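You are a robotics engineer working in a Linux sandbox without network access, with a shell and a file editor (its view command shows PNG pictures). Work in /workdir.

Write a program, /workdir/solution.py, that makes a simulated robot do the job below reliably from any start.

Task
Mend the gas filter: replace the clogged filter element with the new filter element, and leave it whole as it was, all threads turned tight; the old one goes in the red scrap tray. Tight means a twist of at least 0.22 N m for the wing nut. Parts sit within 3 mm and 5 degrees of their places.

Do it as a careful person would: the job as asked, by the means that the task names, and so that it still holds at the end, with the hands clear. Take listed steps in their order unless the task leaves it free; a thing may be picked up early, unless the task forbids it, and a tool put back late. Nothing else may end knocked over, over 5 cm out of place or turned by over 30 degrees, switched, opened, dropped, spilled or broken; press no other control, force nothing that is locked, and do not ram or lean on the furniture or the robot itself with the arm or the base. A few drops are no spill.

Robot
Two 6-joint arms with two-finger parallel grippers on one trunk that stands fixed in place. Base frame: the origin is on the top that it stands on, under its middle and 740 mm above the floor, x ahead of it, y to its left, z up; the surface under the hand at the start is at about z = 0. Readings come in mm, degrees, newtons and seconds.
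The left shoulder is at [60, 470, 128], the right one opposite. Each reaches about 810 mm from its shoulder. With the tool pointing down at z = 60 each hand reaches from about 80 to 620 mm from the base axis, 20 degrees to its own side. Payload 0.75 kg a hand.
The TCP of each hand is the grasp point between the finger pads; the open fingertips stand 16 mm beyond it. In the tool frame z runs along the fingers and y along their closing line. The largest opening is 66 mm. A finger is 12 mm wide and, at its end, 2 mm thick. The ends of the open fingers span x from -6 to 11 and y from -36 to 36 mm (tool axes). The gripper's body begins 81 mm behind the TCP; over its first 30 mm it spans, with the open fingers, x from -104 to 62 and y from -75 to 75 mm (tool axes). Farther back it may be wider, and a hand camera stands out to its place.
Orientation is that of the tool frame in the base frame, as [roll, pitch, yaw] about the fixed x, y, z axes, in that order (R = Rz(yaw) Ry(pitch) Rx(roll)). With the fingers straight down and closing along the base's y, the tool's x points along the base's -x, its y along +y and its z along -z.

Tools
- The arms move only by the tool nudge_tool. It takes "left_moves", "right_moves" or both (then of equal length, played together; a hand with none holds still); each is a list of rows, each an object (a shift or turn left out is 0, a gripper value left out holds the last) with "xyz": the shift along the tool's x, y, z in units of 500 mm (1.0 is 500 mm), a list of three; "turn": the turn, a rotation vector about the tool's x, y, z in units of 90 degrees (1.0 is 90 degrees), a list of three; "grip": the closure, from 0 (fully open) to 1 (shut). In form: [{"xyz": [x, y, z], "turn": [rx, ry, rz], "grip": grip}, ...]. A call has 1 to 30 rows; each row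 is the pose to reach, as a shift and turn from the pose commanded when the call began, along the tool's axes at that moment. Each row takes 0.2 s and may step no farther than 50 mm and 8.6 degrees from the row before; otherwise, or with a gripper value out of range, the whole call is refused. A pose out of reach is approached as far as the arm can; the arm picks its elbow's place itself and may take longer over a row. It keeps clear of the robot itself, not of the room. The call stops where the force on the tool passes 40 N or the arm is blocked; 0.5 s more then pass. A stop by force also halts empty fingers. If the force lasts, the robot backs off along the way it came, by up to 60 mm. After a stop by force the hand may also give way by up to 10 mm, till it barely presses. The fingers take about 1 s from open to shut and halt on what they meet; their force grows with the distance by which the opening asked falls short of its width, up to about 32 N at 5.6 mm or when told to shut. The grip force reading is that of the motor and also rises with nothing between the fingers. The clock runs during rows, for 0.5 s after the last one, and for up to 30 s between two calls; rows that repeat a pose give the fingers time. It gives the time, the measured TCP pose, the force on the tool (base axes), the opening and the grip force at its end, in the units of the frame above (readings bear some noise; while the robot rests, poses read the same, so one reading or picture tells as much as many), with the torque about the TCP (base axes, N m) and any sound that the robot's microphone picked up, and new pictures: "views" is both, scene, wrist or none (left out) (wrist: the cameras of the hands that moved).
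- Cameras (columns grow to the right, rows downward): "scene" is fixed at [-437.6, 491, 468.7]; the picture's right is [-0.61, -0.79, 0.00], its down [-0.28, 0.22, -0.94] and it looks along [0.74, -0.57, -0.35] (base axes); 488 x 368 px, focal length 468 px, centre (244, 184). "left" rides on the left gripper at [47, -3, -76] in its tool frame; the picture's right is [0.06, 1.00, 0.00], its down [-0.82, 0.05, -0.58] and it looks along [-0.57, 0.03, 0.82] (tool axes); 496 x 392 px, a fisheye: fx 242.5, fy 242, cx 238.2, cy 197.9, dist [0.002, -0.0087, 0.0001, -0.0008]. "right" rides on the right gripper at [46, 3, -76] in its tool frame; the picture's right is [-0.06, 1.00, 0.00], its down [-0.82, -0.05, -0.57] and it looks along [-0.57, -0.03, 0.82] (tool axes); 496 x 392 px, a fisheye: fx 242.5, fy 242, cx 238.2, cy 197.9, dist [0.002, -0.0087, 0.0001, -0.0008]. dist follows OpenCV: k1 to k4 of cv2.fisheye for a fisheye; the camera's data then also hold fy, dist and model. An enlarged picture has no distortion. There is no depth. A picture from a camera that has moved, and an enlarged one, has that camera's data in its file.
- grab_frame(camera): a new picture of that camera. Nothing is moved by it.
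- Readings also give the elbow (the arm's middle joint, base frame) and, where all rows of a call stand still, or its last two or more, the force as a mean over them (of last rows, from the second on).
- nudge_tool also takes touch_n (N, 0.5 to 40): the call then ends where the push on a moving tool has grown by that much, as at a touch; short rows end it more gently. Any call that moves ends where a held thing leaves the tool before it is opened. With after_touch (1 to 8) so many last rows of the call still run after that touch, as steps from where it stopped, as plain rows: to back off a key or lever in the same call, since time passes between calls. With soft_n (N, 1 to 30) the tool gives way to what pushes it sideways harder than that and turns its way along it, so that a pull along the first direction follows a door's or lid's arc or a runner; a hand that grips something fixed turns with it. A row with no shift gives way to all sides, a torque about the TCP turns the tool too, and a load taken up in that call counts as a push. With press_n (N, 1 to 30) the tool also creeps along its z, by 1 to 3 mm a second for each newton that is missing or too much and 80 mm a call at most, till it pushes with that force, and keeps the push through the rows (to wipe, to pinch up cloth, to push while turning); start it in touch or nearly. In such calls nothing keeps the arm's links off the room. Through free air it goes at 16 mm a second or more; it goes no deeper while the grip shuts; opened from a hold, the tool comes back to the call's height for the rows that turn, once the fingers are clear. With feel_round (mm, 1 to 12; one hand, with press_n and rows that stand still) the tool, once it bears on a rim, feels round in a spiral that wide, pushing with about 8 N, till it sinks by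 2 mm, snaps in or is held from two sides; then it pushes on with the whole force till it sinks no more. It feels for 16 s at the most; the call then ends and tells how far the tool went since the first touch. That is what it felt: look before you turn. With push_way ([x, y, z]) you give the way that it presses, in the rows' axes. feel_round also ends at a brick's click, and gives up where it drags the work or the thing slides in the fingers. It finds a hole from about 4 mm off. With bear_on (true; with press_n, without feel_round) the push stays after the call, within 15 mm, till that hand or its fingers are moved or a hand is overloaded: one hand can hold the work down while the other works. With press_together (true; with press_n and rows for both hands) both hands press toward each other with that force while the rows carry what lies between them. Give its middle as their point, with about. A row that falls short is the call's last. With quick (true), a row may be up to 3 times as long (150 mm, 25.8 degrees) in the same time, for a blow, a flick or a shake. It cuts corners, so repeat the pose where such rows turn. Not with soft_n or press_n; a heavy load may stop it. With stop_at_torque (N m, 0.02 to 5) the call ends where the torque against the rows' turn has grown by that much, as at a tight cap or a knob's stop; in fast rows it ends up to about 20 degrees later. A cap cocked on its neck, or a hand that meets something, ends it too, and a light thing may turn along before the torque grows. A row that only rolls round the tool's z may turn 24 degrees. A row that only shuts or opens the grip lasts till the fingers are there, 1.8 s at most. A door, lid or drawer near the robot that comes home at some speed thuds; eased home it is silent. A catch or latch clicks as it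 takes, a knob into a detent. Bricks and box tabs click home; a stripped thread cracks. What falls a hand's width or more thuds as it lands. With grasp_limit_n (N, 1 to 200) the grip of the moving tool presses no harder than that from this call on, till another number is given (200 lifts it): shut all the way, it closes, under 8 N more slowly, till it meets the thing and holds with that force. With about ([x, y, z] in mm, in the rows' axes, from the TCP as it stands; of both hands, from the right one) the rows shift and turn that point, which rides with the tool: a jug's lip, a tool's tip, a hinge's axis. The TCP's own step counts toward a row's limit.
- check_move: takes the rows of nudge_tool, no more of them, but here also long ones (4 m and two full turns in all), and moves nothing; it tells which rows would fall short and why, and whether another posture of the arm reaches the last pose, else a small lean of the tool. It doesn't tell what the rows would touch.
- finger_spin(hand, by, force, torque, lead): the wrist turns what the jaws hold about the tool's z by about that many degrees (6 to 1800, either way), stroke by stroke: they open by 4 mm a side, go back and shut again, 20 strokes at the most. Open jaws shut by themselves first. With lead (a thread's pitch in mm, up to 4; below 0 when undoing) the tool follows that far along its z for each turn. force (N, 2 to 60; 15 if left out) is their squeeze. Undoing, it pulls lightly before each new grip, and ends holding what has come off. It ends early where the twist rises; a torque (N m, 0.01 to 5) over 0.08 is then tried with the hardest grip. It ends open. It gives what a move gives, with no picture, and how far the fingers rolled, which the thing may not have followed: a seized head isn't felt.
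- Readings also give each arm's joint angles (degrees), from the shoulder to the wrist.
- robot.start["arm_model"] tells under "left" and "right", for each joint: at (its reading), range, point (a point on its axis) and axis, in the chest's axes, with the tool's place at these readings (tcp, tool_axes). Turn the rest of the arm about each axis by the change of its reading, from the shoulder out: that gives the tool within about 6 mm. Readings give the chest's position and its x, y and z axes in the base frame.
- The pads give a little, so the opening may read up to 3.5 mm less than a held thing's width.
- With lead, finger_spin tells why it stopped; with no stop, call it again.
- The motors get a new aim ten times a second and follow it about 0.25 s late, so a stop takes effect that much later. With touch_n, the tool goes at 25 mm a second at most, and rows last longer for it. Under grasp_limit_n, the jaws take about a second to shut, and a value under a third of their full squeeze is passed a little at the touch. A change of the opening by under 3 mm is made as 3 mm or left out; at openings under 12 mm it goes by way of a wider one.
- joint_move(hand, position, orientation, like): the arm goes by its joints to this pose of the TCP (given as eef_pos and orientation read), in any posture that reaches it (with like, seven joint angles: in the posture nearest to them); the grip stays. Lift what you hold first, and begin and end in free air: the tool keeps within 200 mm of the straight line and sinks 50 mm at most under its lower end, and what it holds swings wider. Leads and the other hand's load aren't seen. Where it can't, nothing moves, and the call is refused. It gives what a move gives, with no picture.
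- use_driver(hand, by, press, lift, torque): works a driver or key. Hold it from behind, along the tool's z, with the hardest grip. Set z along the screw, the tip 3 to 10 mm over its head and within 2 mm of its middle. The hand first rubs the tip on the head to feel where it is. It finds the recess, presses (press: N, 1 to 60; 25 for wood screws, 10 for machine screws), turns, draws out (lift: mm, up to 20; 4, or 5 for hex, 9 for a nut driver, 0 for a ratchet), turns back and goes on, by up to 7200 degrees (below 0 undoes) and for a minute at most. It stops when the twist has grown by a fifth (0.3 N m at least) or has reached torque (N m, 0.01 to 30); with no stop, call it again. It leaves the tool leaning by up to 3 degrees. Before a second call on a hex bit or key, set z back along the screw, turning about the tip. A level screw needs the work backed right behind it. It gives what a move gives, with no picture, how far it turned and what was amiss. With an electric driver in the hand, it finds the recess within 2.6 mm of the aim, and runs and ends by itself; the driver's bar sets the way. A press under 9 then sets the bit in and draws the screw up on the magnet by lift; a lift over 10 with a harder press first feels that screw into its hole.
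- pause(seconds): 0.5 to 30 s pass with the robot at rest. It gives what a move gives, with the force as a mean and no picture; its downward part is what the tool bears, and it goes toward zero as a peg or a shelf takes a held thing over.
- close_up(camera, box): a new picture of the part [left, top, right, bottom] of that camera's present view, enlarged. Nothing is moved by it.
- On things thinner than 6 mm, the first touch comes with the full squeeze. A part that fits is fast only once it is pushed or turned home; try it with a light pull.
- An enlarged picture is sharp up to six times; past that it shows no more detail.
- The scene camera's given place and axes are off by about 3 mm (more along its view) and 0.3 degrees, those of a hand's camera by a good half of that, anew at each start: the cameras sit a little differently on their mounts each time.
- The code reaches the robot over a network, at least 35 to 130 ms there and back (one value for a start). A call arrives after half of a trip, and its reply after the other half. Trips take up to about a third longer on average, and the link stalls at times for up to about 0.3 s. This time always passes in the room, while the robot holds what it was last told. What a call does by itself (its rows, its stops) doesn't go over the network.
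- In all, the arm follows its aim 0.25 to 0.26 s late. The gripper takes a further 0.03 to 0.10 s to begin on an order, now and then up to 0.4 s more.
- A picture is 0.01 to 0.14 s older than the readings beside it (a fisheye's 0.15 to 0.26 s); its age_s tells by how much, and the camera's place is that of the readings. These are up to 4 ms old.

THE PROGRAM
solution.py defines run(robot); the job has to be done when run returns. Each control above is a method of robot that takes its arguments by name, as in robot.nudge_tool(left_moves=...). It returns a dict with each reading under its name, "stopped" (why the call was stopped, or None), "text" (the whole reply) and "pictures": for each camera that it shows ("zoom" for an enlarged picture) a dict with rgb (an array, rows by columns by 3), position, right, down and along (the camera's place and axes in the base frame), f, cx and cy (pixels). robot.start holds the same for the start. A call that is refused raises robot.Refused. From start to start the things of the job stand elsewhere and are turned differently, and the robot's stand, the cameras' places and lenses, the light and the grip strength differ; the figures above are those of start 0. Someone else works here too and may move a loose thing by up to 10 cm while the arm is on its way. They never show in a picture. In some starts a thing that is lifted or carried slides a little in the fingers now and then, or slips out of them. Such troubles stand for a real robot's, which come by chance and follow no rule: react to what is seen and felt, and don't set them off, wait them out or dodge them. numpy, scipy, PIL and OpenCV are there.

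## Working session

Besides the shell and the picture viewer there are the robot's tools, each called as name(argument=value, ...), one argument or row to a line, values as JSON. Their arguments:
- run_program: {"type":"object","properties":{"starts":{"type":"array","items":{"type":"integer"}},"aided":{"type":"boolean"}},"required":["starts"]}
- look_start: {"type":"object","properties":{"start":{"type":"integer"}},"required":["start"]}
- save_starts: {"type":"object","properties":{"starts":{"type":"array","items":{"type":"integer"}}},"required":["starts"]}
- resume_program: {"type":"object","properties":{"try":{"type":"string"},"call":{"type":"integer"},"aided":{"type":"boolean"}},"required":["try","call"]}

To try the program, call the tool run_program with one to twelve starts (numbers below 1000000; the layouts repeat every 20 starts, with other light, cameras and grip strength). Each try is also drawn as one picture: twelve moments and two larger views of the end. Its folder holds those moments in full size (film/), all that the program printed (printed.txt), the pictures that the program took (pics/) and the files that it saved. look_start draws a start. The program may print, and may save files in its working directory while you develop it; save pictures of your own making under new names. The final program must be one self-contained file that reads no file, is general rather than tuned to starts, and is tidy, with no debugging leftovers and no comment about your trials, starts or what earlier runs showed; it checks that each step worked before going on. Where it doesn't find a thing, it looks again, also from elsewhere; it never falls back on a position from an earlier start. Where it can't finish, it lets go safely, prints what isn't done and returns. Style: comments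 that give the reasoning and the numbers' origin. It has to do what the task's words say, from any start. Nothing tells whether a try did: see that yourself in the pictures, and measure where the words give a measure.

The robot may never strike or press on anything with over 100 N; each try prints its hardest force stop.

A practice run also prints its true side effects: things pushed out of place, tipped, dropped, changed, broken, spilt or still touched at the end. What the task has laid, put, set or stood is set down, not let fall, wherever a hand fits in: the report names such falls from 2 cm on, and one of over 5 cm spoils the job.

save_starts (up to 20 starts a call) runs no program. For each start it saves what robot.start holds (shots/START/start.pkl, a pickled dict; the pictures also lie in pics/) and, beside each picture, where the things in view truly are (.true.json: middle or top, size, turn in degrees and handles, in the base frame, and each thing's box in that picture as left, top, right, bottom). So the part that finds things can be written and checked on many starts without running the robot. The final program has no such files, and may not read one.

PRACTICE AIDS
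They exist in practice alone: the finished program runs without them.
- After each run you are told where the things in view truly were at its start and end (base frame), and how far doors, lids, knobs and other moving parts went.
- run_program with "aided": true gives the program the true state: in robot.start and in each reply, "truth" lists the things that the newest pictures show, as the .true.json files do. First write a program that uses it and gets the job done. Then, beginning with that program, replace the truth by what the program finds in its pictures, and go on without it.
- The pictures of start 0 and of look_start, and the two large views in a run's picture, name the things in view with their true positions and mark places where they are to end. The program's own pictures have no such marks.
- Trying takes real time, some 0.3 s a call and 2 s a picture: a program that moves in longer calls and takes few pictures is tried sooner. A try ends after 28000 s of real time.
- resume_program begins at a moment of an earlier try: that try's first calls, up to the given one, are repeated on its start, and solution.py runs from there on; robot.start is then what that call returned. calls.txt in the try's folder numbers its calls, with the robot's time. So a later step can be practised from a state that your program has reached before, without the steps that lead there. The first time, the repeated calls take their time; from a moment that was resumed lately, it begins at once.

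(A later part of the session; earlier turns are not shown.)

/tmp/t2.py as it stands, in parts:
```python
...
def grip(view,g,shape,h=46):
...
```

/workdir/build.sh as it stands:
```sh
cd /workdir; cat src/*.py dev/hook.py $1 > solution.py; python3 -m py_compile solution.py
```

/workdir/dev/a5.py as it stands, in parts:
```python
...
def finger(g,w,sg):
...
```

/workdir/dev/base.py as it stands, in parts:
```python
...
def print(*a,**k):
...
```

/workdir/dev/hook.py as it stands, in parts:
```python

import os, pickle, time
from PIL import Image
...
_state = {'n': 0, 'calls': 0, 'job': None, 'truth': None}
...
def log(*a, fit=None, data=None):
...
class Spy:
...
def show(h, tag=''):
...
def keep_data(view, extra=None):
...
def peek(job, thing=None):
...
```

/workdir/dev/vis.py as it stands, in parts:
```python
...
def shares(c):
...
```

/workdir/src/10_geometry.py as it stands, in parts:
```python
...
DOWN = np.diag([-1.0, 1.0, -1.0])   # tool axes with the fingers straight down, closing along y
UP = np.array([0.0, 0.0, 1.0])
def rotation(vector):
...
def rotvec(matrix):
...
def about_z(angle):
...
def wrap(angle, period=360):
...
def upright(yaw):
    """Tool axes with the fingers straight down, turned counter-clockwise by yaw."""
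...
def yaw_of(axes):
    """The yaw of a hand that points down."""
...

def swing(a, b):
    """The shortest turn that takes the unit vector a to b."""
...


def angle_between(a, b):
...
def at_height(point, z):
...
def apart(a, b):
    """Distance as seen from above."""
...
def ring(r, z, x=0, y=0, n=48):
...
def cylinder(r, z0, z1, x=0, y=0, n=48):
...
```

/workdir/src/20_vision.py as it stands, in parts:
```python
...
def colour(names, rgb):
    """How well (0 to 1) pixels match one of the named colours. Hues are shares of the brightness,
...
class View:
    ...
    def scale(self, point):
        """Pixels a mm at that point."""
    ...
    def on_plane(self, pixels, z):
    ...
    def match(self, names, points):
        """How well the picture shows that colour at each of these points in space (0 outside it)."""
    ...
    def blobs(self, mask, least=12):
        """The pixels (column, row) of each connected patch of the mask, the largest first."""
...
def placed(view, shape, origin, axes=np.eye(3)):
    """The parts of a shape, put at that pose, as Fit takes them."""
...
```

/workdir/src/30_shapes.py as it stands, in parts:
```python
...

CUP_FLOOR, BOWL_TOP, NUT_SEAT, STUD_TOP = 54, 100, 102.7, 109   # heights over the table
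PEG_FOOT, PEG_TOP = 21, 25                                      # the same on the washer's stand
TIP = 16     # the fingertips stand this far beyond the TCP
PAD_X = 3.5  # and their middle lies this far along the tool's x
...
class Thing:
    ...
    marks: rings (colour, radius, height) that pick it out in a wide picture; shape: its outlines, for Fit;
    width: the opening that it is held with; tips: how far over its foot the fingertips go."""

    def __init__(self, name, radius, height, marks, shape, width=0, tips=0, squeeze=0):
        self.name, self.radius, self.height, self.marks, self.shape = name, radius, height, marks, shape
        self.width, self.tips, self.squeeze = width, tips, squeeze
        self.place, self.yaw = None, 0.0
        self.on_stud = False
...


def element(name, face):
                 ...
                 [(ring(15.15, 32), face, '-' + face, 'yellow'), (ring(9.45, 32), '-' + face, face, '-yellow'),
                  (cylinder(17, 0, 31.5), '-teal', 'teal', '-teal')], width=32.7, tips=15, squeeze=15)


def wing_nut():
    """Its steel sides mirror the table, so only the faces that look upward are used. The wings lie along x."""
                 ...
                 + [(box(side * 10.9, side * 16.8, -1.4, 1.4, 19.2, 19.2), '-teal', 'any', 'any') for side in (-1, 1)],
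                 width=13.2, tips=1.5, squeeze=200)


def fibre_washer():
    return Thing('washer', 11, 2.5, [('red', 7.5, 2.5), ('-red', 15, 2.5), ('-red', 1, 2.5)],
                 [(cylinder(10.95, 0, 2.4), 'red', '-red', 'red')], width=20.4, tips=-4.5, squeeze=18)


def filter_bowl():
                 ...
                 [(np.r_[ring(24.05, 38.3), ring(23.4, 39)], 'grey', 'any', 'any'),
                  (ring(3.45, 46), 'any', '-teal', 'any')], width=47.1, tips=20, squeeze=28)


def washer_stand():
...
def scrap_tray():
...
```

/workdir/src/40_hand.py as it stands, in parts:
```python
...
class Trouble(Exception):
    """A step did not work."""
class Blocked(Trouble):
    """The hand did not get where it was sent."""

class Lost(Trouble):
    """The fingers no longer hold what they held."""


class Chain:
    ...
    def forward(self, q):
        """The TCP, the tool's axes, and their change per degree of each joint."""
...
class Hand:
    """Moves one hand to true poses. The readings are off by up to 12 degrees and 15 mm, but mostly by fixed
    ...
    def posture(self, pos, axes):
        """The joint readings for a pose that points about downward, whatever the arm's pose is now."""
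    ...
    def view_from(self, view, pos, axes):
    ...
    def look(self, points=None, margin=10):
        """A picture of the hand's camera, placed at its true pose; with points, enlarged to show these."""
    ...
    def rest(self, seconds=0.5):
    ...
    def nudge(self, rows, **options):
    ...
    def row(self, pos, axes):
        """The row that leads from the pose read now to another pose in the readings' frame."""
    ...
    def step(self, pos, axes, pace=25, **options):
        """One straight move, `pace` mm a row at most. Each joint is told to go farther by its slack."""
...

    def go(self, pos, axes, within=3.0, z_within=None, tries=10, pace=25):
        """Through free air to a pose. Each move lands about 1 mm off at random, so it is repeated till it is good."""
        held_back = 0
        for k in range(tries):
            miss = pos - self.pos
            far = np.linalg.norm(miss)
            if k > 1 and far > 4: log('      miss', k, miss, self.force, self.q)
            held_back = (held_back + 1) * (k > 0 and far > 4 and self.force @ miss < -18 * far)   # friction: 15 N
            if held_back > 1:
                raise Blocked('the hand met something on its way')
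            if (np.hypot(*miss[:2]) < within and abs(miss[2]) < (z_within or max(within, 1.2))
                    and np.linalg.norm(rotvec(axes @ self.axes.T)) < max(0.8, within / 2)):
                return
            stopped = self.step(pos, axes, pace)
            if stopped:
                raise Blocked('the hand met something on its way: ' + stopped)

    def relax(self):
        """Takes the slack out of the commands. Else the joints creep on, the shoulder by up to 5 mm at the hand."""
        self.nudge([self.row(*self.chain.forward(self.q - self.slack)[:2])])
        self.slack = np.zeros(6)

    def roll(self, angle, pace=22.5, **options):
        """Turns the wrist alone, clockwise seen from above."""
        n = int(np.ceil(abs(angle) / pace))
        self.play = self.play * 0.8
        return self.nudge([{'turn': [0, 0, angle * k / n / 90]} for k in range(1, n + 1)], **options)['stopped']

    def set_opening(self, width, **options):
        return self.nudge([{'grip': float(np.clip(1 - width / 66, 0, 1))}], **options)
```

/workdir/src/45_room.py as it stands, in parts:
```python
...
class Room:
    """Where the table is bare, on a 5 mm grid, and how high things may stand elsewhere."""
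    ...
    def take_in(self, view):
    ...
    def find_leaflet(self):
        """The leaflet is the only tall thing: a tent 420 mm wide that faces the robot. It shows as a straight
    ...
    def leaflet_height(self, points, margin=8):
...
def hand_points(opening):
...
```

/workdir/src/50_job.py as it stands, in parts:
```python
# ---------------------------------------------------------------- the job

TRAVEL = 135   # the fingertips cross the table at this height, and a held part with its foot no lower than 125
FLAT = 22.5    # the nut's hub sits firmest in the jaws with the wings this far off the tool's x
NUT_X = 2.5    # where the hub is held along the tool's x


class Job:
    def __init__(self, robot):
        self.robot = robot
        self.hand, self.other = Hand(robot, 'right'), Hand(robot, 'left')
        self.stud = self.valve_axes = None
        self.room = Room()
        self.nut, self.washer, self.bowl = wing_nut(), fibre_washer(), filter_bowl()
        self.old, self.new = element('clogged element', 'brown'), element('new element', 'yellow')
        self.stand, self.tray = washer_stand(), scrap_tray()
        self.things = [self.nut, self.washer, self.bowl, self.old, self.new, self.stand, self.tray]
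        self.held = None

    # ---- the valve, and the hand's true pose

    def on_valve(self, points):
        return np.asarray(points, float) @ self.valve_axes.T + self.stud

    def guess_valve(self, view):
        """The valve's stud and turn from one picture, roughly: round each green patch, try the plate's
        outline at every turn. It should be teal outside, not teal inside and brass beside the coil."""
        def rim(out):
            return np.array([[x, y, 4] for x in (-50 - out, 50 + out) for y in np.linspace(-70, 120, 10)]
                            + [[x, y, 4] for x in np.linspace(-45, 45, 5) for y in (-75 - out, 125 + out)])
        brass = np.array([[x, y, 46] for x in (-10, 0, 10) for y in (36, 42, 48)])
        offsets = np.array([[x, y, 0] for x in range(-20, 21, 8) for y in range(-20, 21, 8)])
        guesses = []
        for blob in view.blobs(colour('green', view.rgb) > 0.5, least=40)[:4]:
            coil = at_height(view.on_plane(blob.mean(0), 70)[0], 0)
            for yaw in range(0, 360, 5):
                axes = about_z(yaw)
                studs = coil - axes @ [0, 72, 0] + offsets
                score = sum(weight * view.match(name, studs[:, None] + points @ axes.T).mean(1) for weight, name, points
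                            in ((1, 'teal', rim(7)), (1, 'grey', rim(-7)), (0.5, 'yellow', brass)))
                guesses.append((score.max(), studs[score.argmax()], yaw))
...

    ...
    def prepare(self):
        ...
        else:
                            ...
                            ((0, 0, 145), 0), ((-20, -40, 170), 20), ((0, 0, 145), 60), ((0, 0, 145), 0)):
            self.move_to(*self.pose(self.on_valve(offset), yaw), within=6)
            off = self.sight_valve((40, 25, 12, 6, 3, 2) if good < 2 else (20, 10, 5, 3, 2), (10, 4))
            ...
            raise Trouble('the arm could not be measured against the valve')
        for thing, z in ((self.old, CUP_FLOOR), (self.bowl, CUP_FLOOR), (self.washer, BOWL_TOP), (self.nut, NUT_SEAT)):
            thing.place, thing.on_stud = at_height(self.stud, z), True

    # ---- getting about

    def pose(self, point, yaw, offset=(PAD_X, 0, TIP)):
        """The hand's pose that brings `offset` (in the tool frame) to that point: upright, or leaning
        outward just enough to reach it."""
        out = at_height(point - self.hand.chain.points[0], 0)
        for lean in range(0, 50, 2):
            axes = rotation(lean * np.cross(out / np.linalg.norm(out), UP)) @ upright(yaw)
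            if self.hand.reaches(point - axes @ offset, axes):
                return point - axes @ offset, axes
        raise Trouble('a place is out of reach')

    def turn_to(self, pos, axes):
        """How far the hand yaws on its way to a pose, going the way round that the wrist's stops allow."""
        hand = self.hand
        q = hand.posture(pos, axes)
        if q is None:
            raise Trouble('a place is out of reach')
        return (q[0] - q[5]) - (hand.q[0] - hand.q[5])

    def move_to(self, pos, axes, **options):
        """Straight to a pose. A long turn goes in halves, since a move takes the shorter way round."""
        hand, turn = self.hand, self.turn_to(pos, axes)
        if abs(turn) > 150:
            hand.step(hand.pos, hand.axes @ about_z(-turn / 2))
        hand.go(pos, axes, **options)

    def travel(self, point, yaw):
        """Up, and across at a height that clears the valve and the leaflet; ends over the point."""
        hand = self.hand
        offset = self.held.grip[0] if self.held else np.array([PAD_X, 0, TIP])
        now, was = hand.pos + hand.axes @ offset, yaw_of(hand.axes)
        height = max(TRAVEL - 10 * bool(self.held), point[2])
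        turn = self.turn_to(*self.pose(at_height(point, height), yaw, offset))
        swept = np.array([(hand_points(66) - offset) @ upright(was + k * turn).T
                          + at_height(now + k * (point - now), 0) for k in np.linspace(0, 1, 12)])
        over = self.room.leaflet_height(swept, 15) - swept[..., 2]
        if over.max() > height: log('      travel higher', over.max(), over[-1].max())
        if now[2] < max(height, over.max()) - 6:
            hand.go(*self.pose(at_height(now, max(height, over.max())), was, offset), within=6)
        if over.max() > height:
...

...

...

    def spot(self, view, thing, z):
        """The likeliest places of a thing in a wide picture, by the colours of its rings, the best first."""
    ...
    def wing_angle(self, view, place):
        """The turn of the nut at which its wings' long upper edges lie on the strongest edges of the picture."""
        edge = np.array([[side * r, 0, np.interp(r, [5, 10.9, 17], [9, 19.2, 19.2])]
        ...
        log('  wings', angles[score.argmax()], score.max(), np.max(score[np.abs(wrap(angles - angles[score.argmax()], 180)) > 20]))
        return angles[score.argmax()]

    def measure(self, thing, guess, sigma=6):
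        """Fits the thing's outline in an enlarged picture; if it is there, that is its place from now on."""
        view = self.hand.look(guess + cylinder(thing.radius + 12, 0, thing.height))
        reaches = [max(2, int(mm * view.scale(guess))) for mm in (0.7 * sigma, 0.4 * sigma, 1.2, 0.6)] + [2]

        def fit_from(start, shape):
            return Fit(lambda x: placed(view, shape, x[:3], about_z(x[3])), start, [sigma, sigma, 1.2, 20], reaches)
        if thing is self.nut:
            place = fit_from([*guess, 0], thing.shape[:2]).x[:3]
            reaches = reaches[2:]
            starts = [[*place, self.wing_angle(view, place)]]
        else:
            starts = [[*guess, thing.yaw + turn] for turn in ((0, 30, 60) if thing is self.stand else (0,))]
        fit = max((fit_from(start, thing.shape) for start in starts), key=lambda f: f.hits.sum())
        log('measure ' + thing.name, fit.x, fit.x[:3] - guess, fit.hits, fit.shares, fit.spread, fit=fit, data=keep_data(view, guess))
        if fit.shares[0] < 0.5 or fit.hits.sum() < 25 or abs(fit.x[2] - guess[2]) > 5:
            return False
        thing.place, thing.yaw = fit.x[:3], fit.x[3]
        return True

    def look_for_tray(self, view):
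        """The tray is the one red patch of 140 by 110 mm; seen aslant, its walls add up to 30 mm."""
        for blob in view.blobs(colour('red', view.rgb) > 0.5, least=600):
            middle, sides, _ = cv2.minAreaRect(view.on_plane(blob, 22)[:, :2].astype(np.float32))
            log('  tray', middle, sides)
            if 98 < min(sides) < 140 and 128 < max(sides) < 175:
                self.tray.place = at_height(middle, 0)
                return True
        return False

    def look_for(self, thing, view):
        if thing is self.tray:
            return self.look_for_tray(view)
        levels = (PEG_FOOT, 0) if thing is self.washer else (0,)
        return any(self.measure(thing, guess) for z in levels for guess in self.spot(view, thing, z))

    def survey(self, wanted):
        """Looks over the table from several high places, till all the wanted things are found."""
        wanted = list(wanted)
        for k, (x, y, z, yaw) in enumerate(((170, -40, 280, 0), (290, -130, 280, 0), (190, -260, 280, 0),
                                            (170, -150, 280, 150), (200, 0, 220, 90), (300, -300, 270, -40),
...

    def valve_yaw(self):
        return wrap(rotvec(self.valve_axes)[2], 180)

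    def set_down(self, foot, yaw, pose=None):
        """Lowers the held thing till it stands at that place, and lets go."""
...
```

```bash
cd /workdir && cp -r src /tmp/src_020 && python3 - <<'E'
p='src/40_hand.py';s=open(p).read()
a=s.index("    def go(self");b=s.index("    def relax(self")
s=s[:a]+'''    def go(self, pos, axes, within=3.0, z_within=None, tries=10, pace=25):
        """Through free air to a pose. Each move lands about 1 mm off at random, so it is repeated till it is good."""
        held_back = 0
        for k in range(tries + 1):
            miss, askew = pos - self.pos, np.linalg.norm(rotvec(axes @ self.axes.T))
            far = np.linalg.norm(miss)
            if apart(pos, self.pos) < within and abs(miss[2]) < (z_within or within) and askew < max(0.8, within / 2):
                return
            if k > 1 and far > 6: log('      miss', k, miss, self.force, self.q)
            # Friction alone reads up to 15 N; more than that against the move, twice running, is an obstacle.
            held_back = (held_back + 1) * (k > 0 and far > 4 and self.force @ miss < -18 * far)
            if held_back > 1 or (k < tries and self.step(pos, axes, pace)):
                raise Blocked('the hand met something on its way')
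        if far > within + 6 or askew > 5:
            raise Blocked('the hand did not get where it was sent')

    def may_go(self, pos, axes):
        """Whether the robot's own body leaves room for coming down to that pose from 100 mm above it."""
        q = self.posture(pos, axes)
        pos, axes, _ = self.chain.forward(q)
        rows = [self.row(pos + UP * 100, axes), self.row(pos - UP * 4, axes)]
        text = self.robot.check_move(**{self.side + '_moves': rows})['text']
        if 'every' not in text: log('      may_go', text)
        return "robot's body" not in text

    def press(self, newtons, way, rows=6):
        """Lets the hand creep that way till it pushes with that force, for 0.2 s a row."""
        self.nudge([{}] * rows, press_n=newtons, push_way=list(self.axes.T @ way))
        self.slack = np.zeros(6)

'''+s[b:]
s=s.replace('''class Lost(Trouble):
    """The fingers no longer hold what they held."""''','''class Lost(Trouble):
    """A thing is no longer in the fingers, or in the place, where it should be."""''')
open(p,'w').write(s)

p='src/30_shapes.py';s=open(p).read()
s=s.replace("54, 100, 102.7, 109","54, 100, 103, 109")
s=s.replace('''    width: the opening that it is held with; tips: how far over its foot the fingertips go."""

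    def __init__(self, name, radius, height, marks, shape, width=0, tips=0, squeeze=0):
        self.name, self.radius, self.height, self.marks, self.shape = name, radius, height, marks, shape
        self.width, self.tips, self.squeeze = width, tips, squeeze
''','''    width: the opening that it is held with; tips: how far over its foot the fingertips go; squeeze: in N;
    seat: the height of its foot in the whole filter; entry: that height when its hole meets the stud."""

    def __init__(self, name, radius, height, marks, shape, width=0, tips=0, squeeze=0, seat=0, entry=STUD_TOP):
        self.name, self.radius, self.height, self.marks, self.shape = name, radius, height, marks, shape
        self.width, self.tips, self.squeeze, self.seat, self.entry = width, tips, squeeze, seat, entry
''')
s=s.replace("""(cylinder(17, 0, 31.5), '-teal', 'teal', '-teal')], width=32.7, tips=15, squeeze=15)""","""(cylinder(17, 0, 31.5), '-teal', 'teal', '-teal')],
                 width=32.7, tips=15, squeeze=15, seat=CUP_FLOOR)""")
s=s.replace("width=13.2, tips=1.5, squeeze=200)","width=13.2, tips=1.5, squeeze=200, seat=NUT_SEAT)")
s=s.replace("""'red', '-red', 'red')], width=20.4, tips=-4.5, squeeze=18)""","""'red', '-red', 'red')],
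                 width=20.4, tips=-4.5, squeeze=30, seat=BOWL_TOP)""")
s=s.replace("""'any', '-teal', 'any')], width=47.1, tips=20, squeeze=28)""","""'any', '-teal', 'any')],
                 width=47.1, tips=20, squeeze=28, seat=CUP_FLOOR, entry=STUD_TOP - 36)""")
open(p,'w').write(s)

s=open('src/50_job.py').read()
def part(a,b): return s[s.index(a):s.index(b)]
valve=part("    # ---- the valve, and the hand's true pose","    # ---- getting about")
valve=valve.replace("self.move_to(*self.pose(self.on_valve(offset), yaw), within=6)","self.move_to(*self.pose(self.on_valve(offset), upright(yaw)), within=6)")
valve=valve.replace('''        for thing, z in ((self.old, CUP_FLOOR), (self.bowl, CUP_FLOOR), (self.washer, BOWL_TOP), (self.nut, NUT_SEAT)):
            thing.place, thing.on_stud = at_height(self.stud, z), True
''','''        for thing in (self.old, self.bowl, self.washer, self.nut):
            thing.place, thing.on_stud = at_height(self.stud, thing.seat), True
''')
valve=valve.replace('''    def guess_valve(self''','''    def valve_yaw(self):
        return wrap(rotvec(self.valve_axes)[2], 180)

    def guess_valve(self''')
finding=part("    def spot(self","    def measure(self, thing")
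open('src/50_job.py','w').write('''# ---------------------------------------------------------------- getting about and finding things

TRAVEL = 135   # the fingertips cross the table at this height, and a held part 10 mm lower: the filter is 122 high
YAWS = (0, 20, -20, 45, -45, 70, -70, 90, 110, 135, 160, 180)   # for round things, the handiest first


class Finder:
    """Moves the right hand about the table, and finds the things on it with that hand's camera."""

    def __init__(self, robot):
        self.robot = robot
        self.hand, self.other = Hand(robot, 'right'), Hand(robot, 'left')
        self.stud = self.valve_axes = None
        self.room, self.surveyed = Room(), False
        self.nut, self.washer, self.bowl = wing_nut(), fibre_washer(), filter_bowl()
        self.old, self.new = element('clogged element', 'brown'), element('new element', 'yellow')
        self.stand, self.tray = washer_stand(), scrap_tray()
        self.things = [self.nut, self.washer, self.bowl, self.old, self.new, self.stand, self.tray]
        self.held = None

'''+valve+'''    # ---- getting about

    def pose(self, point, axes=DOWN, offset=(PAD_X, 0, TIP)):
        """The hand's pose that brings `offset` (in the tool frame) to that point, with these axes or, where the
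        point is far, leaning outward just enough."""
        out = at_height(point - self.hand.chain.points[0], 0)
        for lean in range(0, 50, 2):
            leaning = rotation(lean * np.cross(out / np.linalg.norm(out), UP)) @ axes
            if self.hand.reaches(point - leaning @ offset, leaning):
                return point - leaning @ offset, leaning
        return point - axes @ offset, axes

    def turn_to(self, pos, axes):
        """How far the hand yaws on its way to a pose, going the way round that the wrist's stops allow."""
        q = self.hand.posture(pos, axes)
        if q is None:
            raise Trouble('a place is out of reach')
        return (q[0] - q[5]) - (self.hand.q[0] - self.hand.q[5])

    def move_to(self, pos, axes, **options):
        """Straight to a pose. A long turn goes in halves, since a move takes the shorter way round."""
        hand, turn = self.hand, self.turn_to(pos, axes)
        if abs(turn) > 150:
            hand.step(hand.pos, hand.axes @ about_z(-turn / 2))
        hand.go(pos, axes, **options)

    def travel(self, point, axes=DOWN):
        """Up, and across at a height that clears the valve and the leaflet; ends over the point."""
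        hand = self.hand
        offset = self.held.grip[0] if self.held else np.array([PAD_X, 0, TIP])
        now, height = hand.pos + hand.axes @ offset, max(TRAVEL - 10 * bool(self.held), point[2])
        way = np.linspace(at_height(now, 0), at_height(point, 0), 16)
        to_mast = apart(way, np.zeros(3))
        if to_mast.min() < min(130, to_mast[0] - 15, to_mast[-1] - 15):   # round the mast: the hand is 128 wide
            self.travel(np.array([180.0, 0, 0]))
            return self.travel(point, axes)
        turn = self.turn_to(*self.pose(at_height(point, height), axes, offset))
        swept = np.array([(hand_points(66) - offset) @ upright(yaw).T + place
                          for yaw, place in zip(yaw_of(hand.axes) + np.linspace(0, turn, len(way)), way)])
        needed = np.maximum((self.room.leaflet_height(swept, 15) - swept[..., 2]).max(1), height)
        if needed.max() > height: log('      travel higher', needed.max(), needed[-1])
        if now[2] < needed.max() - 6:
            hand.go(*self.pose(at_height(now, needed.max()), hand.axes, offset), within=6)
        if needed.max() > needed[-1]:
            self.move_to(*self.pose(at_height(point, needed.max()), axes, offset), within=6)
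        self.move_to(*self.pose(at_height(point, needed[-1]), axes, offset), within=4)

    def columns(self, but=()):
        """What is known to stand on the table: the valve, the robot's mast and right arm, and the loose things."""
        fixed = [(self.on_valve([x, y, 0]), 38, 5) for x in (-22, 22) for y in range(-50, 101, 25)]
        fixed += [(self.on_valve([0, y, 0]), radius, height) for y, radius, height in
                  ((-50, 20, 46), (0, 30, 62), (0, 25, 110), (36, 25, 46), (72, 26, 86), (110, 20, 46))]
        fixed += [(np.zeros(3), 48, 70), (np.zeros(3), 30, 150), (self.hand.chain.points[0], 75, 400)]
        return fixed + [(t.place, t.radius + 4, 0.1 if t in but else t.place[2] + t.height) for t in self.things
                        if t.place is not None and t is not self.held]

    def best_pose(self, poses, opening, but=()):
        """The first of these poses that keeps the hand well clear of all else, with the least lean."""
        heights = self.room.heights(self.columns(but))
        grown = {margin: ndimage.maximum_filter(heights, 2 * margin // Room.CELL + 1) for margin in (5, 10, 15, 20)}
        scores = []
        for pos, axes in poses:
            points = hand_points(opening) @ axes.T + pos
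            clear = [margin for margin, near in grown.items()
                     if (self.room.at(near, points) <= np.maximum(points[:, 2] - margin / 2, 0.1)).all()]
            room = 15 + max(clear) if clear else min(0, (points[:, 2] - self.room.at(heights, points)).min())
            scores.append(room - 1.5 * np.round(lean_of(axes)))
        for k in np.argsort(-np.array(scores), kind='stable'):
            if self.hand.reaches(*poses[k]) and self.hand.may_go(*poses[k]):
                log('best_pose', yaw_of(poses[k][1]), 'lean', lean_of(poses[k][1]), 'score', scores[k], max(scores))
                return poses[k]
        raise Trouble('a place is out of reach')

    # ---- finding things

'''+finding.replace('''        return angles[score.argmax()]
''','''        return angles[score.argmax()] if score.max() > 22 else None   # wings give 30 to 40, all else under 20
''').replace('''the strongest edges of the picture."""''','''the strongest edges of the picture;
        None if no wings are there."""''')+'''    def measure(self, thing, guess, sigma=6):
        """Fits the thing's outline in an enlarged picture; if it is there, that is its place from now on."""
        view = self.hand.look(guess + cylinder(thing.radius + 12, 0, thing.height))
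        reaches = [max(2, int(mm * view.scale(guess))) for mm in (0.7 * sigma, 0.4 * sigma, 1.2, 0.6)] + [2]

        def fit_from(start, shape):
            return Fit(lambda x: placed(view, shape, x[:3], about_z(x[3])), start, [sigma, sigma, 1.2, 20], reaches)
        if thing is self.nut:
            place = fit_from([*guess, 0], thing.shape[:2]).x[:3]
            reaches = reaches[2:]
            starts = [[*place, self.wing_angle(view, place) or 0]]
        else:
            starts = [[*guess, thing.yaw + turn] for turn in ((0, 30, 60) if thing is self.stand else (0,))]
        fit = max((fit_from(start, thing.shape) for start in starts), key=lambda f: f.hits.sum())
        log('measure ' + thing.name, fit.x, fit.x[:3] - guess, fit.hits, fit.shares, fit.spread, fit=fit, data=keep_data(view, guess))
        if fit.shares[0] < 0.55 or fit.shares[:2].min() < 0.3 or fit.hits.sum() < 25 or abs(fit.x[2] - guess[2]) > 5:
            return False
        thing.place, thing.yaw = fit.x[:3], fit.x[3]
        return True

    def seen_on_stud(self, thing):
        """Looks whether the thing is on the stud, and how high. The hand must be over the valve."""
        self.sight_valve()
        seat = at_height(self.stud, thing.seat)
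        view = self.hand.look(seat + cylinder(thing.radius + 8, 0, thing.height + 10))
        if thing is self.nut:   # its thread is only 6 mm long: the height is known well enough from the turns
            place = at_height(seat, np.clip(thing.place[2], NUT_SEAT, STUD_TOP))
            yaw = self.wing_angle(view, place)
            thing.on_stud = yaw is not None
        else:
            reaches = [max(2, int(mm * view.scale(seat))) for mm in (2, 1.2, 0.6)] + [2]
            fit = max((Fit(lambda x: placed(view, thing.shape[:2], x), seat + UP * up, [0.5, 0.5, 3], reaches)
                       for up in (0, 4, 8, 12)), key=lambda f: f.hits.sum())
            log('on_stud ' + thing.name, fit.x - seat, fit.hits, fit.shares, fit=fit, data=keep_data(view, seat))
            place, yaw = fit.x, 0
            thing.on_stud = fit.shares[0] > 0.55 and apart(place, seat) < 5
        if thing.on_stud:
            thing.place, thing.yaw = place, yaw
        return thing.on_stud

    def look_for(self, thing, view):
        if thing is not self.tray:
            levels = (PEG_FOOT, 0) if thing is self.washer else (0,)
            return any(self.measure(thing, guess) for z in levels for guess in self.spot(view, thing, z))
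        # The tray is the one red patch of 140 by 110 mm; seen aslant, its walls add up to 30 mm.
        for blob in view.blobs(colour('red', view.rgb) > 0.5, least=600):
            middle, sides, angle = cv2.minAreaRect(view.on_plane(blob, 22)[:, :2].astype(np.float32))
            log('  tray', middle, sides)
            if 98 < min(sides) < 140 and 128 < max(sides) < 175:
                thing.place, thing.yaw = at_height(middle, 0), angle + 90 * (sides[1] > sides[0])
                return True
        return False

    def survey(self, wanted):
        """Looks over the table from several high places, till all the wanted things are found. The first time,
        it takes in four views at least, which show all of the table that the hand will cross."""
        for k, (x, y, z, yaw) in enumerate(((170, -40, 280, 0), (290, -130, 280, 0), (190, -260, 280, 0),
                                            (170, -150, 280, 150), (200, 0, 220, 90), (300, -300, 270, -40),
                                            (170, -300, 200, 150), (330, -60, 200, 60))):
            self.travel(np.array([x, y, z], float), upright(yaw))
            view = self.hand.look()
            self.room.take_in(view)
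            log('survey', k, data=keep_data(view))
            if k == 3 and not self.surveyed:
                self.room.find_leaflet()
                self.surveyed = True
            wanted = [thing for thing in wanted if not self.look_for(thing, view)]
            if self.surveyed and not wanted:
                return
        raise Trouble('not found: ' + ', '.join(thing.name for thing in wanted))

    def view_of(self, thing):
        """Goes to where the camera has a good view of the thing's last known place, and takes a wide picture."""
        place, yaw = at_height(thing.place, 0), 0
        if thing is self.tray or apart(place, np.zeros(3)) < 130:
            # The tray is far and the mast is in the way: look from the valve's side, over the fingers.
            yaw = 120 if place[1] > -60 else 160
            place -= about_z(yaw) @ [130 if thing is self.tray else 90, 0, 0]
        self.travel(place, upright(yaw))
        view = self.hand.look()
        self.room.take_in(view)
        return view

    def find(self, thing):
        """Measures the thing's place afresh, and looks for it all over the table if someone has moved it."""
        for _ in range(4):
            before, view = thing.place, self.view_of(thing)
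            if not (thing.shape and self.measure(thing, before) or self.look_for(thing, view)):
                self.survey([thing])
            if apart(thing.place, before) < 25:
                return
        raise Trouble('the %s does not stay in its place' % thing.name)


''')

open('src/60_carry.py','w').write('''# ---------------------------------------------------------------- picking up and putting down

FLAT = 22.5   # the nut's hub has eight flats: it sits in the jaws with the wings this far off the tool's x
NUT_X = 2.5   # where the hub is held along the tool's x


class Carrier(Finder):
    """Picks things up, keeps track of how they lie in the fingers, and puts them down."""

    def foot(self):
        return self.hand.pos + self.hand.axes @ self.held.grip[0]

    def yaw_of_held(self):
        return np.degrees(np.arctan2(*(self.hand.axes @ self.held.grip[1])[1::-1, 0]))

    def pose_of_held(self, foot, yaw):
        """The hand's pose at which the held thing stands upright with its foot there."""
        origin, axes = self.held.grip
        hand_axes = upright(yaw) @ swing(axes[:, 2], -UP)
        return foot - hand_axes @ origin, hand_axes

    def close_on(self, thing):
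        """Shuts the fingers, and tells whether they came to rest at the thing's width."""
        hand = self.hand
        hand.relax()
        hand.set_opening(0, grasp_limit_n=thing.squeeze)
        show(hand, '  shut on ' + thing.name)
        if abs(hand.opening - thing.width) > 1.6:
            hand.set_opening(min(66, thing.width + 26))
            return False
        origin = hand.axes.T @ (thing.place - hand.pos)
        thing.grip = (origin * [1, 0, 1], hand.axes.T @ about_z(thing.yaw))   # the jaws centre it
        self.held = thing
        return True

    def still_held(self):
        """Measures how the held thing lies in the fingers, for it may have slid; False if it is not seen there."""
        hand, thing = self.hand, self.held
        origin, axes = thing.grip
        view = hand.look((cylinder(thing.radius + 6, -3, thing.height) @ axes.T + origin) @ hand.axes.T + hand.pos)
        if abs(hand.opening - thing.width) > 5:
            return False
        view = hand.view_from(view, np.zeros(3), np.eye(3))
        middle = thing.height * 0.5 * axes[:, 2]

        def pose(x):
            turn = rotation(x[3:])
            return origin + middle + x[:3] - turn @ middle, turn @ axes

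        def fit_from(dx, dz, sigma, reaches):
            return Fit(lambda x: placed(view, thing.shape, *pose(x)), [dx, 0, dz, 0, 0, 0], sigma, reaches)
        # The jaws fix y and the turn about x. A slide is believed only if it fits clearly better than none.
        fit = fit_from(0, 0, [1, 0.5, 1, 0.3, 0.5, 5], (8, 4, 3, 2))
        slid = max((fit_from(dx, dz, [3, 1, 3, 0.3, 3, 8], (16, 10, 5, 3, 2))
                    for dz in (0, 3, 6, 9) for dx in (0, -2, 2, -4, 4)), key=lambda f: f.hits.sum())
        log('   ', fit.x, fit.hits, slid.x, slid.hits)
        if slid.hits.sum() > 1.15 * fit.hits.sum():
            fit = slid
        log('grip ' + thing.name, fit.x, 'origin', pose(fit.x)[0], fit.hits, fit.shares, fit.spread, fit=fit, data=keep_data(view, thing.grip))
        if fit.hits.sum() < 60:   # a thing that is there gives 80 to 400
            return False
        thing.grip = pose(fit.x)
        return True

    def check_grip(self):
        if not self.still_held():
            raise Lost('the %s slipped in the fingers' % self.held.name)

    def let_go(self):
        """Opens the fingers and draws them up past the thing's top."""
        hand, thing = self.hand, self.held
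        thing.place, thing.yaw = self.foot(), self.yaw_of_held()
        self.held = None
        hand.set_opening(min(66, thing.width + 20))
        hand.go(hand.pos - hand.axes[:, 2] * (thing.height - thing.tips + 14), hand.axes, within=4, pace=8)

    def reach_for(self, thing, opening):
        """Brings the open fingers round the thing, on the stud or wherever it now stands. Tells whether it
        was still there at the last look."""
        hand, offset = self.hand, np.array([NUT_X if thing is self.nut else PAD_X, 0, TIP])
        if thing.on_stud:
            axes = upright(self.valve_yaw())
            self.travel(self.stud, axes)
            self.sight_valve()
            hand.set_opening(opening)
            hand.go(thing.place + UP * (thing.height + 6) - axes @ offset, axes, within=1.5)
        else:
            hand.set_opening(66)
            self.find(thing)
            yaws = YAWS
            if thing is self.nut:
                yaws = sorted(wrap(thing.yaw + np.array([-FLAT, FLAT, 180 - FLAT, 180 + FLAT])), key=abs)
            # Close to something tall, the hand leans about its closing line; the jaws then still stand upright.
            options = [upright(yaw) @ rotation([0, lean, 0]) for lean in (0, 10, -10, 20, -20, 30, -30) for yaw in yaws]
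            tips = thing.place + UP * thing.tips
            _, axes = self.best_pose([(tips - a @ offset, a) for a in options], opening, but=[thing, self.stand])
            self.travel(thing.place, axes)
            before = thing.place
            self.move_to(before + UP * (thing.height + 12) - axes @ offset, axes, within=2)
            if not self.measure(thing, before, 3) or apart(thing.place, before) > 10:
                return False
            hand.set_opening(opening)
        lies_flat = thing is self.washer and thing.place[2] < PEG_FOOT - 5   # then the tips go down to the table
        lean = np.sin(np.radians(lean_of(axes)))   # a leaning fingertip's corner is lower than its middle
        hand.go(thing.place + UP * ((2 if lies_flat else thing.tips) + 5 * lean) - axes @ offset, axes,
                within=1.2, pace=8)
        if lies_flat:
            hand.press(2, -UP)
        return True

    def take(self, thing):
        """Picks a thing up and lifts it clear."""
        hand = self.hand
        for _ in range(5):
            if not (self.reach_for(thing, min(66, thing.width + 26)) and self.close_on(thing)):
                if thing.on_stud:
                    self.travel(self.stud, hand.axes)
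                    self.seen_on_stud(thing)
                continue
            clear = STUD_TOP + 8 if thing.on_stud else thing.place[2] + 15
            thing.on_stud, axes = False, hand.axes
            for _ in range(8):   # in short steps, each set right sideways: it slides up a stud
                if self.foot()[2] < clear - 3:
                    hand.step(hand.pos + at_height(thing.place, min(clear, self.foot()[2] + 15)) - self.foot(), axes, 5)
            self.check_grip()
            if lean_of(axes) < 5 or thing is self.washer:
                return
            self.park()   # to take it again with the hand upright, as the stud needs it
        raise Trouble('the %s could not be picked up' % thing.name)

    def set_down(self, pos, axes):
        """Lowers the held thing till it stands, with the hand at about that pose, and lets go."""
        hand = self.hand
        self.move_to(pos + UP * 5, axes, within=2.5, pace=15)
        hand.press(4, -UP)
        show(hand, '  set down, foot %s, over %.1f' % (self.foot(), hand.pos[2] - pos[2]))
        if hand.pos[2] > pos[2] + 10:
            raise Blocked('the %s did not get down to its place' % self.held.name)
        self.let_go()

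    def bare_place(self):
        """Goes over a roomy place near the valve, where the hand can work upright, and sees that it is bare."""
        room = self.room
        reach = apart(room.points, self.hand.chain.points[0])
        handy = (reach > 230) & (reach < 520) & (room.points[..., 0] > 50) & (apart(room.points, np.zeros(3)) > 160)
        for _ in range(4):
            free = ndimage.distance_transform_edt(room.heights(self.columns()) == 0) * Room.CELL
            score = np.minimum(free, 80) - 0.1 * apart(room.points, self.stud) + 1000 * handy
            place = room.points[np.unravel_index(score.argmax(), score.shape)]
            log('park', place, room.at(free, place))
            self.travel(place + [45, 0, 0])   # beyond it, so that the held thing does not hide it
            near = apart(room.points, place) < 36
            if self.hand.look().match('teal', room.points[near]).mean() > 0.9:
                return place
            room.bare[near] = False   # something has been put there meanwhile
        raise Trouble('no bare place was found on the table')

    def park(self):
        """Stands the held thing on bare table."""
        thing, place = self.held, self.bare_place()
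        _, axes = self.best_pose([self.pose_of_held(place, yaw) for yaw in YAWS], 66)
        self.travel(place, axes)
        self.check_grip()
        self.set_down(*self.pose_of_held(place, yaw_of(axes)))
        if not self.measure(thing, at_height(thing.place, 0), 3):
            raise Lost('the %s does not stand where it was put' % thing.name)

    def lay_down(self):
        """Feels down to the table with a thing that lies askew in the fingers, and lets go. With the hand
        leaning, a washer that has swung on edge comes to lie flat."""
        hand, thing, place = self.hand, self.held, self.bare_place()
        options = [upright(yaw) @ rotation([0, 25 * (thing is self.washer), 0]) for yaw in YAWS]
        pos, axes = self.best_pose([self.pose(place + UP * 10, axes) for axes in options], 66)
        self.travel(place, axes)
        self.move_to(pos + UP * 30, axes)
        hand.press(5, -UP, rows=20)
        self.let_go()
        thing.place = place

    def lower_over(self, axis, yaw, entry, seat):
        """Lowers the held thing over a pin at `axis`, till its foot is at `seat`. Its hole meets the pin
        with the foot at `entry`. Returns whether it went on."""
        hand = self.hand
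        pos, axes = self.pose_of_held(at_height(axis, entry + 3), yaw)
        hand.go(pos, axes, within=1.5, pace=8)
        hand.go(pos, axes, within=0.6, z_within=1.5, tries=5, pace=8)
        log('  over pin', self.foot() - at_height(axis, entry))
        # It is sent 4 mm past the entry, so on a rim it bears with 7 N at most; then the hand feels round a spiral.
        wanted = self.foot()[2]
        for k in range(12):
            stride = min(2.5, wanted - (entry - 4))
            wanted -= stride
            wiggle = about_z(135 * k) @ [0.25 * (k - 2), 0, 0] * (stride < 0.1)
            hand.step(at_height(pos + wiggle, hand.pos[2] - stride), axes, pace=2)
            log('  lower', k, self.foot() - at_height(axis, entry), 'F', hand.force, 'w', hand.opening)
            if self.foot()[2] < entry - 2.5:
                break
        else:
            hand.go(pos + UP * 6, axes, pace=8)
            return False
        while wanted > seat - 1.4:
            stride = min(8, wanted - seat + 1.5)
            wanted -= stride
            hand.step(at_height(pos, hand.pos[2] - stride), axes, pace=3)
            log('  on', self.foot() - at_height(axis, seat), 'F', hand.force, 'w', hand.opening)
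        return True


''')

open('src/70_job.py','w').write('''# ---------------------------------------------------------------- the job

TWIST = 0.36   # N m beyond the wrist's friction: the task asks for 0.22, and the reading is good to about 0.06


class Job(Carrier):
    """The steps of the job. Each goes on from wherever its thing is, so it can be begun again after a mishap."""

    # ---- the wing nut (M6, 1 mm a turn)

    def grip_nut(self, way):
        """Takes the nut on the stud by its hub, for a stroke that tightens (way 1) or undoes it (-1). The hub
        slips in the jaws at 0.2 N m, so it is taken by the flats from which a wing comes to bear on a finger."""
        hand, nut = self.hand, self.nut
        for _ in range(3):
            # The wrist is wound back to between 168 degrees before its middle and 12 past it.
            wrist = wrap(hand.q[5] + yaw_of(hand.axes) - (nut.yaw - way * FLAT) + way * 78, 180) - way * 78
            axes = upright(yaw_of(hand.axes) + hand.q[5] - wrist)
            if abs(wrist - hand.q[5]) > 5:
                hand.roll(wrist - hand.q[5])
            tips = at_height(self.stud, max(nut.place[2] + 0.7, NUT_SEAT + 2))   # clear of the washer
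            hand.go(tips - axes @ [NUT_X, 0, TIP], axes, within=1.2, z_within=1.4, pace=8)
            if self.close_on(nut):
                return
            self.see_nut()
        raise Trouble('the wing nut could not be gripped')

    def see_nut(self):
        """Goes over the nut with open fingers and sees how its wings stand."""
        self.release_nut()
        self.travel(self.stud, upright(self.valve_yaw()))
        if not self.seen_on_stud(self.nut):
            raise Lost('the wing nut is not on the stud')

    def turn_nut(self, angle, **options):
        """Turns the held nut clockwise about its own axis. Tells whether the stroke was stopped."""
        hand, nut = self.hand, self.nut
        before = hand.q[5]
        stopped = hand.roll(angle, about=[*nut.grip[0][:2], 0], **options)
        nut.yaw -= hand.q[5] - before
        nut.place = nut.place - UP * (hand.q[5] - before) / 360
        show(hand, '  rolled')
        return stopped

    def release_nut(self):
        self.held = None
        self.hand.set_opening(50)   # the wings span 36 mm, so the open fingers can go round them

    def pull_nut(self):
        """Pulls the held nut lightly upward, and tells whether it came off."""
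        before = self.hand.pos[2]
        self.hand.press(4, UP, rows=8)
        show(self.hand, '  pulled %.1f' % (self.hand.pos[2] - before))
        self.nut.on_stud = self.hand.pos[2] < before + 5
        return not self.nut.on_stud

    def unscrew(self):
        hand, nut = self.hand, self.nut
        self.see_nut()
        for k in range(24):
            self.grip_nut(-1)
            if k == 0:
                self.sight_valve()   # the wrist's error differs with its turn
            stroke = min(180, hand.q[5] + 170)
            if abs(nut.place[2] + stroke / 360 - STUD_TOP) < 0.15:
                stroke -= 110   # never let go just at the thread's end, where the nut might fall
            self.turn_nut(-stroke)
            if nut.place[2] > STUD_TOP - 1.5 and self.pull_nut():
                return hand.go(hand.pos + UP * 10, hand.axes)
            self.release_nut()
        raise Trouble('the wing nut does not come off')

    def start_thread(self):
        """Sets the held nut on the stud and gives it its first turns, till a light pull no longer lifts it."""
        hand, nut = self.hand, self.nut
        self.travel(self.stud)
        yaw = hand.q[0] + 130   # the wrist wound back for three quarters of a turn
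        self.travel(self.stud, upright(yaw))
        for _ in range(5):
            self.move_to(*self.pose_of_held(at_height(self.stud, STUD_TOP + 8), yaw), within=1.5)
            self.sight_valve()
            self.check_grip()
            pos, axes = self.pose_of_held(at_height(self.stud, STUD_TOP), yaw)
            hand.go(pos + UP * 5, axes, within=0.6, z_within=1.5, pace=4)
            for height in (2, -2.5):   # slowly; the arm's give turns the last 3 mm into a push of 5 to 10 N
                hand.step(pos + UP * height, axes, pace=1)
                log('  over stud', self.foot() - at_height(self.stud, STUD_TOP), hand.force)
            nut.place, nut.yaw = at_height(self.stud, STUD_TOP), self.yaw_of_held()
            self.turn_nut(270, pace=16)
            hand.relax()
            if not self.pull_nut():
                return
        raise Trouble('the wing nut would not start on its thread')

    def tighten(self, friction):
        """Turns on in small steps till the nut bears the full twist, in the mean of three readings at rest.
        Returns that twist, or None if the wrist came to its stop first."""
        hand, twists = self.hand, [0, 0]
        while hand.q[5] < 168:
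            self.turn_nut(3)
            hand.rest(1)
            twists.append(hand.torque[2] - friction)
            if np.mean(twists[-3:]) > TWIST:
                log('  twists', np.array(twists), hand.opening)
                hand.roll(-3)   # unloads the fingers before they open
                return np.mean(twists[-3:])
        return None

    def screw_on(self):
        hand, nut = self.hand, self.nut
        if nut.on_stud:
            self.see_nut()
        else:
            if not self.held:
                self.take(nut)
            self.start_thread()
        friction = [0.06]   # the twist read while the nut runs free; this first value is its usual size
        while nut.place[2] > NUT_SEAT - 3:
            self.release_nut()
            self.grip_nut(1)
            start, near_seat = hand.q[5], nut.place[2] < NUT_SEAT + 1.2
            if not self.turn_nut(min(180, 170 - start), pace=8 if near_seat else 22.5, stop_at_torque=0.12):
                friction.append(hand.torque[2])
            elif nut.place[2] < NUT_SEAT + 1:   # six turns down: so all the parts under it are there and seated
                log('  idle', np.array(friction), 'left', nut.place[2] - NUT_SEAT)
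                twist = self.tighten(np.median(friction))
                if twist:
                    print('The wing nut is tight, with a twist of about %.2f N m.' % twist)
                    return self.let_go()
                self.see_nut()
            elif hand.q[5] < start + 45:   # stiff from the start of a stroke, high on the thread: it is cocked
                self.unscrew()
                raise Blocked('the wing nut jams on its thread')
        raise Trouble('the wing nut turns without getting tight')

    # ---- the other parts

    def onto_stand(self):
        """The washer waits on its stand's peg, where the fingers can reach down past its thin edge."""
        stand, washer = self.stand, self.washer
        for _ in range(5):
            self.find(stand)
            _, axes = self.best_pose([self.pose_of_held(stand.place + UP * PEG_FOOT, yaw) for yaw in YAWS], 48, [stand])
            self.travel(stand.place, axes)
            yaw = yaw_of(axes)   # 18 mm short of the peg, the washer does not hide the stand
            self.move_to(*self.pose_of_held(stand.place + UP * 45 - upright(yaw)[:, 0] * 18, yaw))
            self.check_grip()
            if (self.measure(stand, stand.place, 3)
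                    and self.lower_over(stand.place, yaw, stand.place[2] + PEG_TOP, stand.place[2] + PEG_FOOT)):
                self.let_go()
                if not self.measure(washer, stand.place + UP * PEG_FOOT, 3):
                    raise Lost('the washer is not on its stand')
                return
        raise Trouble('the washer would not go onto its stand')

    def in_tray(self):
        """The clogged element shows in the tray as a patch that is dim and not red."""
        tray = self.tray
        view = self.view_of(tray)
        if not self.look_for(tray, view):
            self.find(tray)
            view = self.view_of(tray)
        places = np.mgrid[-52:53:4, -36:37:4, 20:21].reshape(3, -1).T @ about_z(tray.yaw).T + tray.place
        patches = places[:, None] + np.r_[ring(5, 0, n=8), ring(11, 0, n=16)]
        share = (view.match('-red', patches) * view.match('dark brown', patches)).mean(1).max()
        log('in tray', share, data=keep_data(view, (tray.place, tray.yaw)))
        return share > 0.5

    def scrap(self):
        """Sets the clogged element down in the tray; where the tray is far, the hand leans to reach it."""
        old, tray = self.old, self.tray
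        if not self.held:
            if not old.on_stud and self.in_tray():
                return
            self.take(old)
        for _ in range(4):
            self.find(tray)
            floor = at_height(tray.place, 4)
            pos, axes = self.best_pose([self.pose(floor, upright(yaw), old.grip[0]) for yaw in YAWS], 54, [tray])
            self.travel(floor, axes)
            self.check_grip()
            pos = floor - axes @ old.grip[0] + UP * old.radius * np.sin(np.radians(lean_of(axes)))
            self.move_to(pos + UP * 45, axes, within=4)
            beyond = floor - axes[:, 0] * [1, 1, 0] * 20 + ring(22, 0)
            share = self.hand.look().match('red', beyond).mean()
            log('  tray below', share)
            if share > 0.3:   # the tray is still there
                self.set_down(pos, axes)
                if not self.in_tray():
                    raise Lost('the clogged element is not in the tray')
                old.place = None
                return
        raise Trouble('the scrap tray does not stay in its place')

    def take_off(self, thing):
        """Takes the nut, the washer or the bowl off the filter and puts it by."""
        if not self.held:
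            if thing is self.nut and thing.on_stud:
                self.unscrew()
            else:
                self.take(thing)
        if thing is self.washer:
            self.onto_stand()
        else:
            self.park()

    def put_on(self, thing):
        """Puts the new element, the bowl or the washer over the stud, and sees that it sits on its seat."""
        yaw = self.valve_yaw()
        for _ in range(5):
            if not self.held:
                if thing.on_stud and thing.place[2] < thing.seat + 3:
                    thing.place = at_height(self.stud, thing.seat)
                    return
                self.take(thing)
            self.travel(self.stud, upright(yaw))
            self.move_to(*self.pose_of_held(at_height(self.stud, STUD_TOP + 8), yaw), within=1.5)
            self.sight_valve()
            self.check_grip()
            if self.lower_over(self.stud, yaw, thing.entry, thing.seat):
                self.let_go()
                if not self.seen_on_stud(thing):
                    raise Lost('the %s is not on the stud' % thing.name)
        raise Trouble('the %s would not go onto its seat' % thing.name)

    # ---- the whole

    def recover(self, thing):
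        """After a mishap: backs off, and finds out whether the thing is still held, on the stud or elsewhere."""
        hand = self.hand
        if self.held and thing.on_stud:
            self.release_nut()
        hand.step(hand.pos + UP * 20, hand.axes, pace=5)
        if self.held:
            if self.still_held():
                return
            hand.set_opening(0)
            if hand.opening > 2:
                return self.lay_down()
            thing.place, self.held = self.foot(), None
        hand.set_opening(66)
        if apart(thing.place, self.stud) < 30:
            self.travel(self.stud, upright(self.valve_yaw()))
            if self.seen_on_stud(thing):
                return
        if thing.place[2] > PEG_TOP + 5:   # it has fallen: `find` begins its search below that place
            thing.place = at_height(thing.place, 0)

    def see_through(self, thing, step):
        """Does a step; where the hand is blocked or the thing slips, it recovers and begins the step again."""
        for attempt in range(6):
            try:
                if attempt:
                    self.recover(thing)
                return step()
            except (Blocked, Lost) as trouble:
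                mishap = trouble
                log('MISHAP', str(trouble))
                peek(self)
        raise mishap

    def withdraw(self):
        """Puts down whatever is still held, and takes the hand up and away from the filter."""
        if self.held and self.held.on_stud:
            self.release_nut()
        elif self.held:
            try:
                self.lay_down()
            except Trouble:   # then on whatever is below; a press goes 80 mm at most
                for _ in range(3):
                    self.hand.press(4, -UP, rows=25)
                self.held = None
        self.hand.set_opening(66)
        if self.stud is not None:
            self.travel(at_height(self.stud, 230) - [0, 80, 0])

    def mend(self):
        nut, washer, bowl = self.nut, self.washer, self.bowl
        todo = [('take the wing nut off', nut, lambda: self.take_off(nut)),
                ('take the washer off', washer, lambda: self.take_off(washer)),
                ('take the bowl off', bowl, lambda: self.take_off(bowl)),
                ('put the clogged element in the scrap tray', self.old, self.scrap),
                ('put the new element in', self.new, lambda: self.put_on(self.new)),
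                ('put the bowl back', bowl, lambda: self.put_on(bowl)),
                ('put the washer back', washer, lambda: self.put_on(washer)),
                ('screw the wing nut on tight', nut, self.screw_on)]
        try:
            self.prepare()
            self.survey([self.new, self.stand, self.tray])
            while todo:
                log('=====', todo[0][0])
                self.see_through(*todo[0][1:])
                peek(self)
                todo.pop(0)
            print('The filter is mended.')
        except (Trouble, self.robot.Refused) as trouble:
            log(traceback.format_exc())
            peek(self)
            print('Stopped: %s. Not done: %s.' % (trouble, '; '.join(what for what, *_ in todo)))
        try:
            self.withdraw()
        except (Trouble, self.robot.Refused) as trouble:
            print('The hand could not be cleared away: %s.' % trouble)


''')
p='src/10_geometry.py';s=open(p).read()
s=s.replace('''def swing(a, b):''','''def lean_of(axes):
    """How far the fingers are from pointing straight down."""
    return angle_between(axes[:, 2], -UP)


def swing(a, b):''')
open(p,'w').write(s)
E
sed -i 's/^import os, pickle, time/import os, pickle, time, traceback/' dev/hook.py
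cat > dev/main.py <<'E'
def run(robot):
    robot=Spy(robot)
    job=Job(robot);_state['job']=job
    try:
        job.mend()
    except Exception as e:
        log(traceback.format_exc());print('CRASH',repr(e)[:200])
E
sh build.sh dev/main.py; python3 -m pyflakes solution.py 2>/dev/null | head; wc -l src/*
```

```text
   86 src/10_geometry.py
  206 src/20_vision.py
   79 src/30_shapes.py
  249 src/40_hand.py
   56 src/45_room.py
  332 src/50_job.py
  208 src/60_carry.py
  305 src/70_job.py
 1521 total
```

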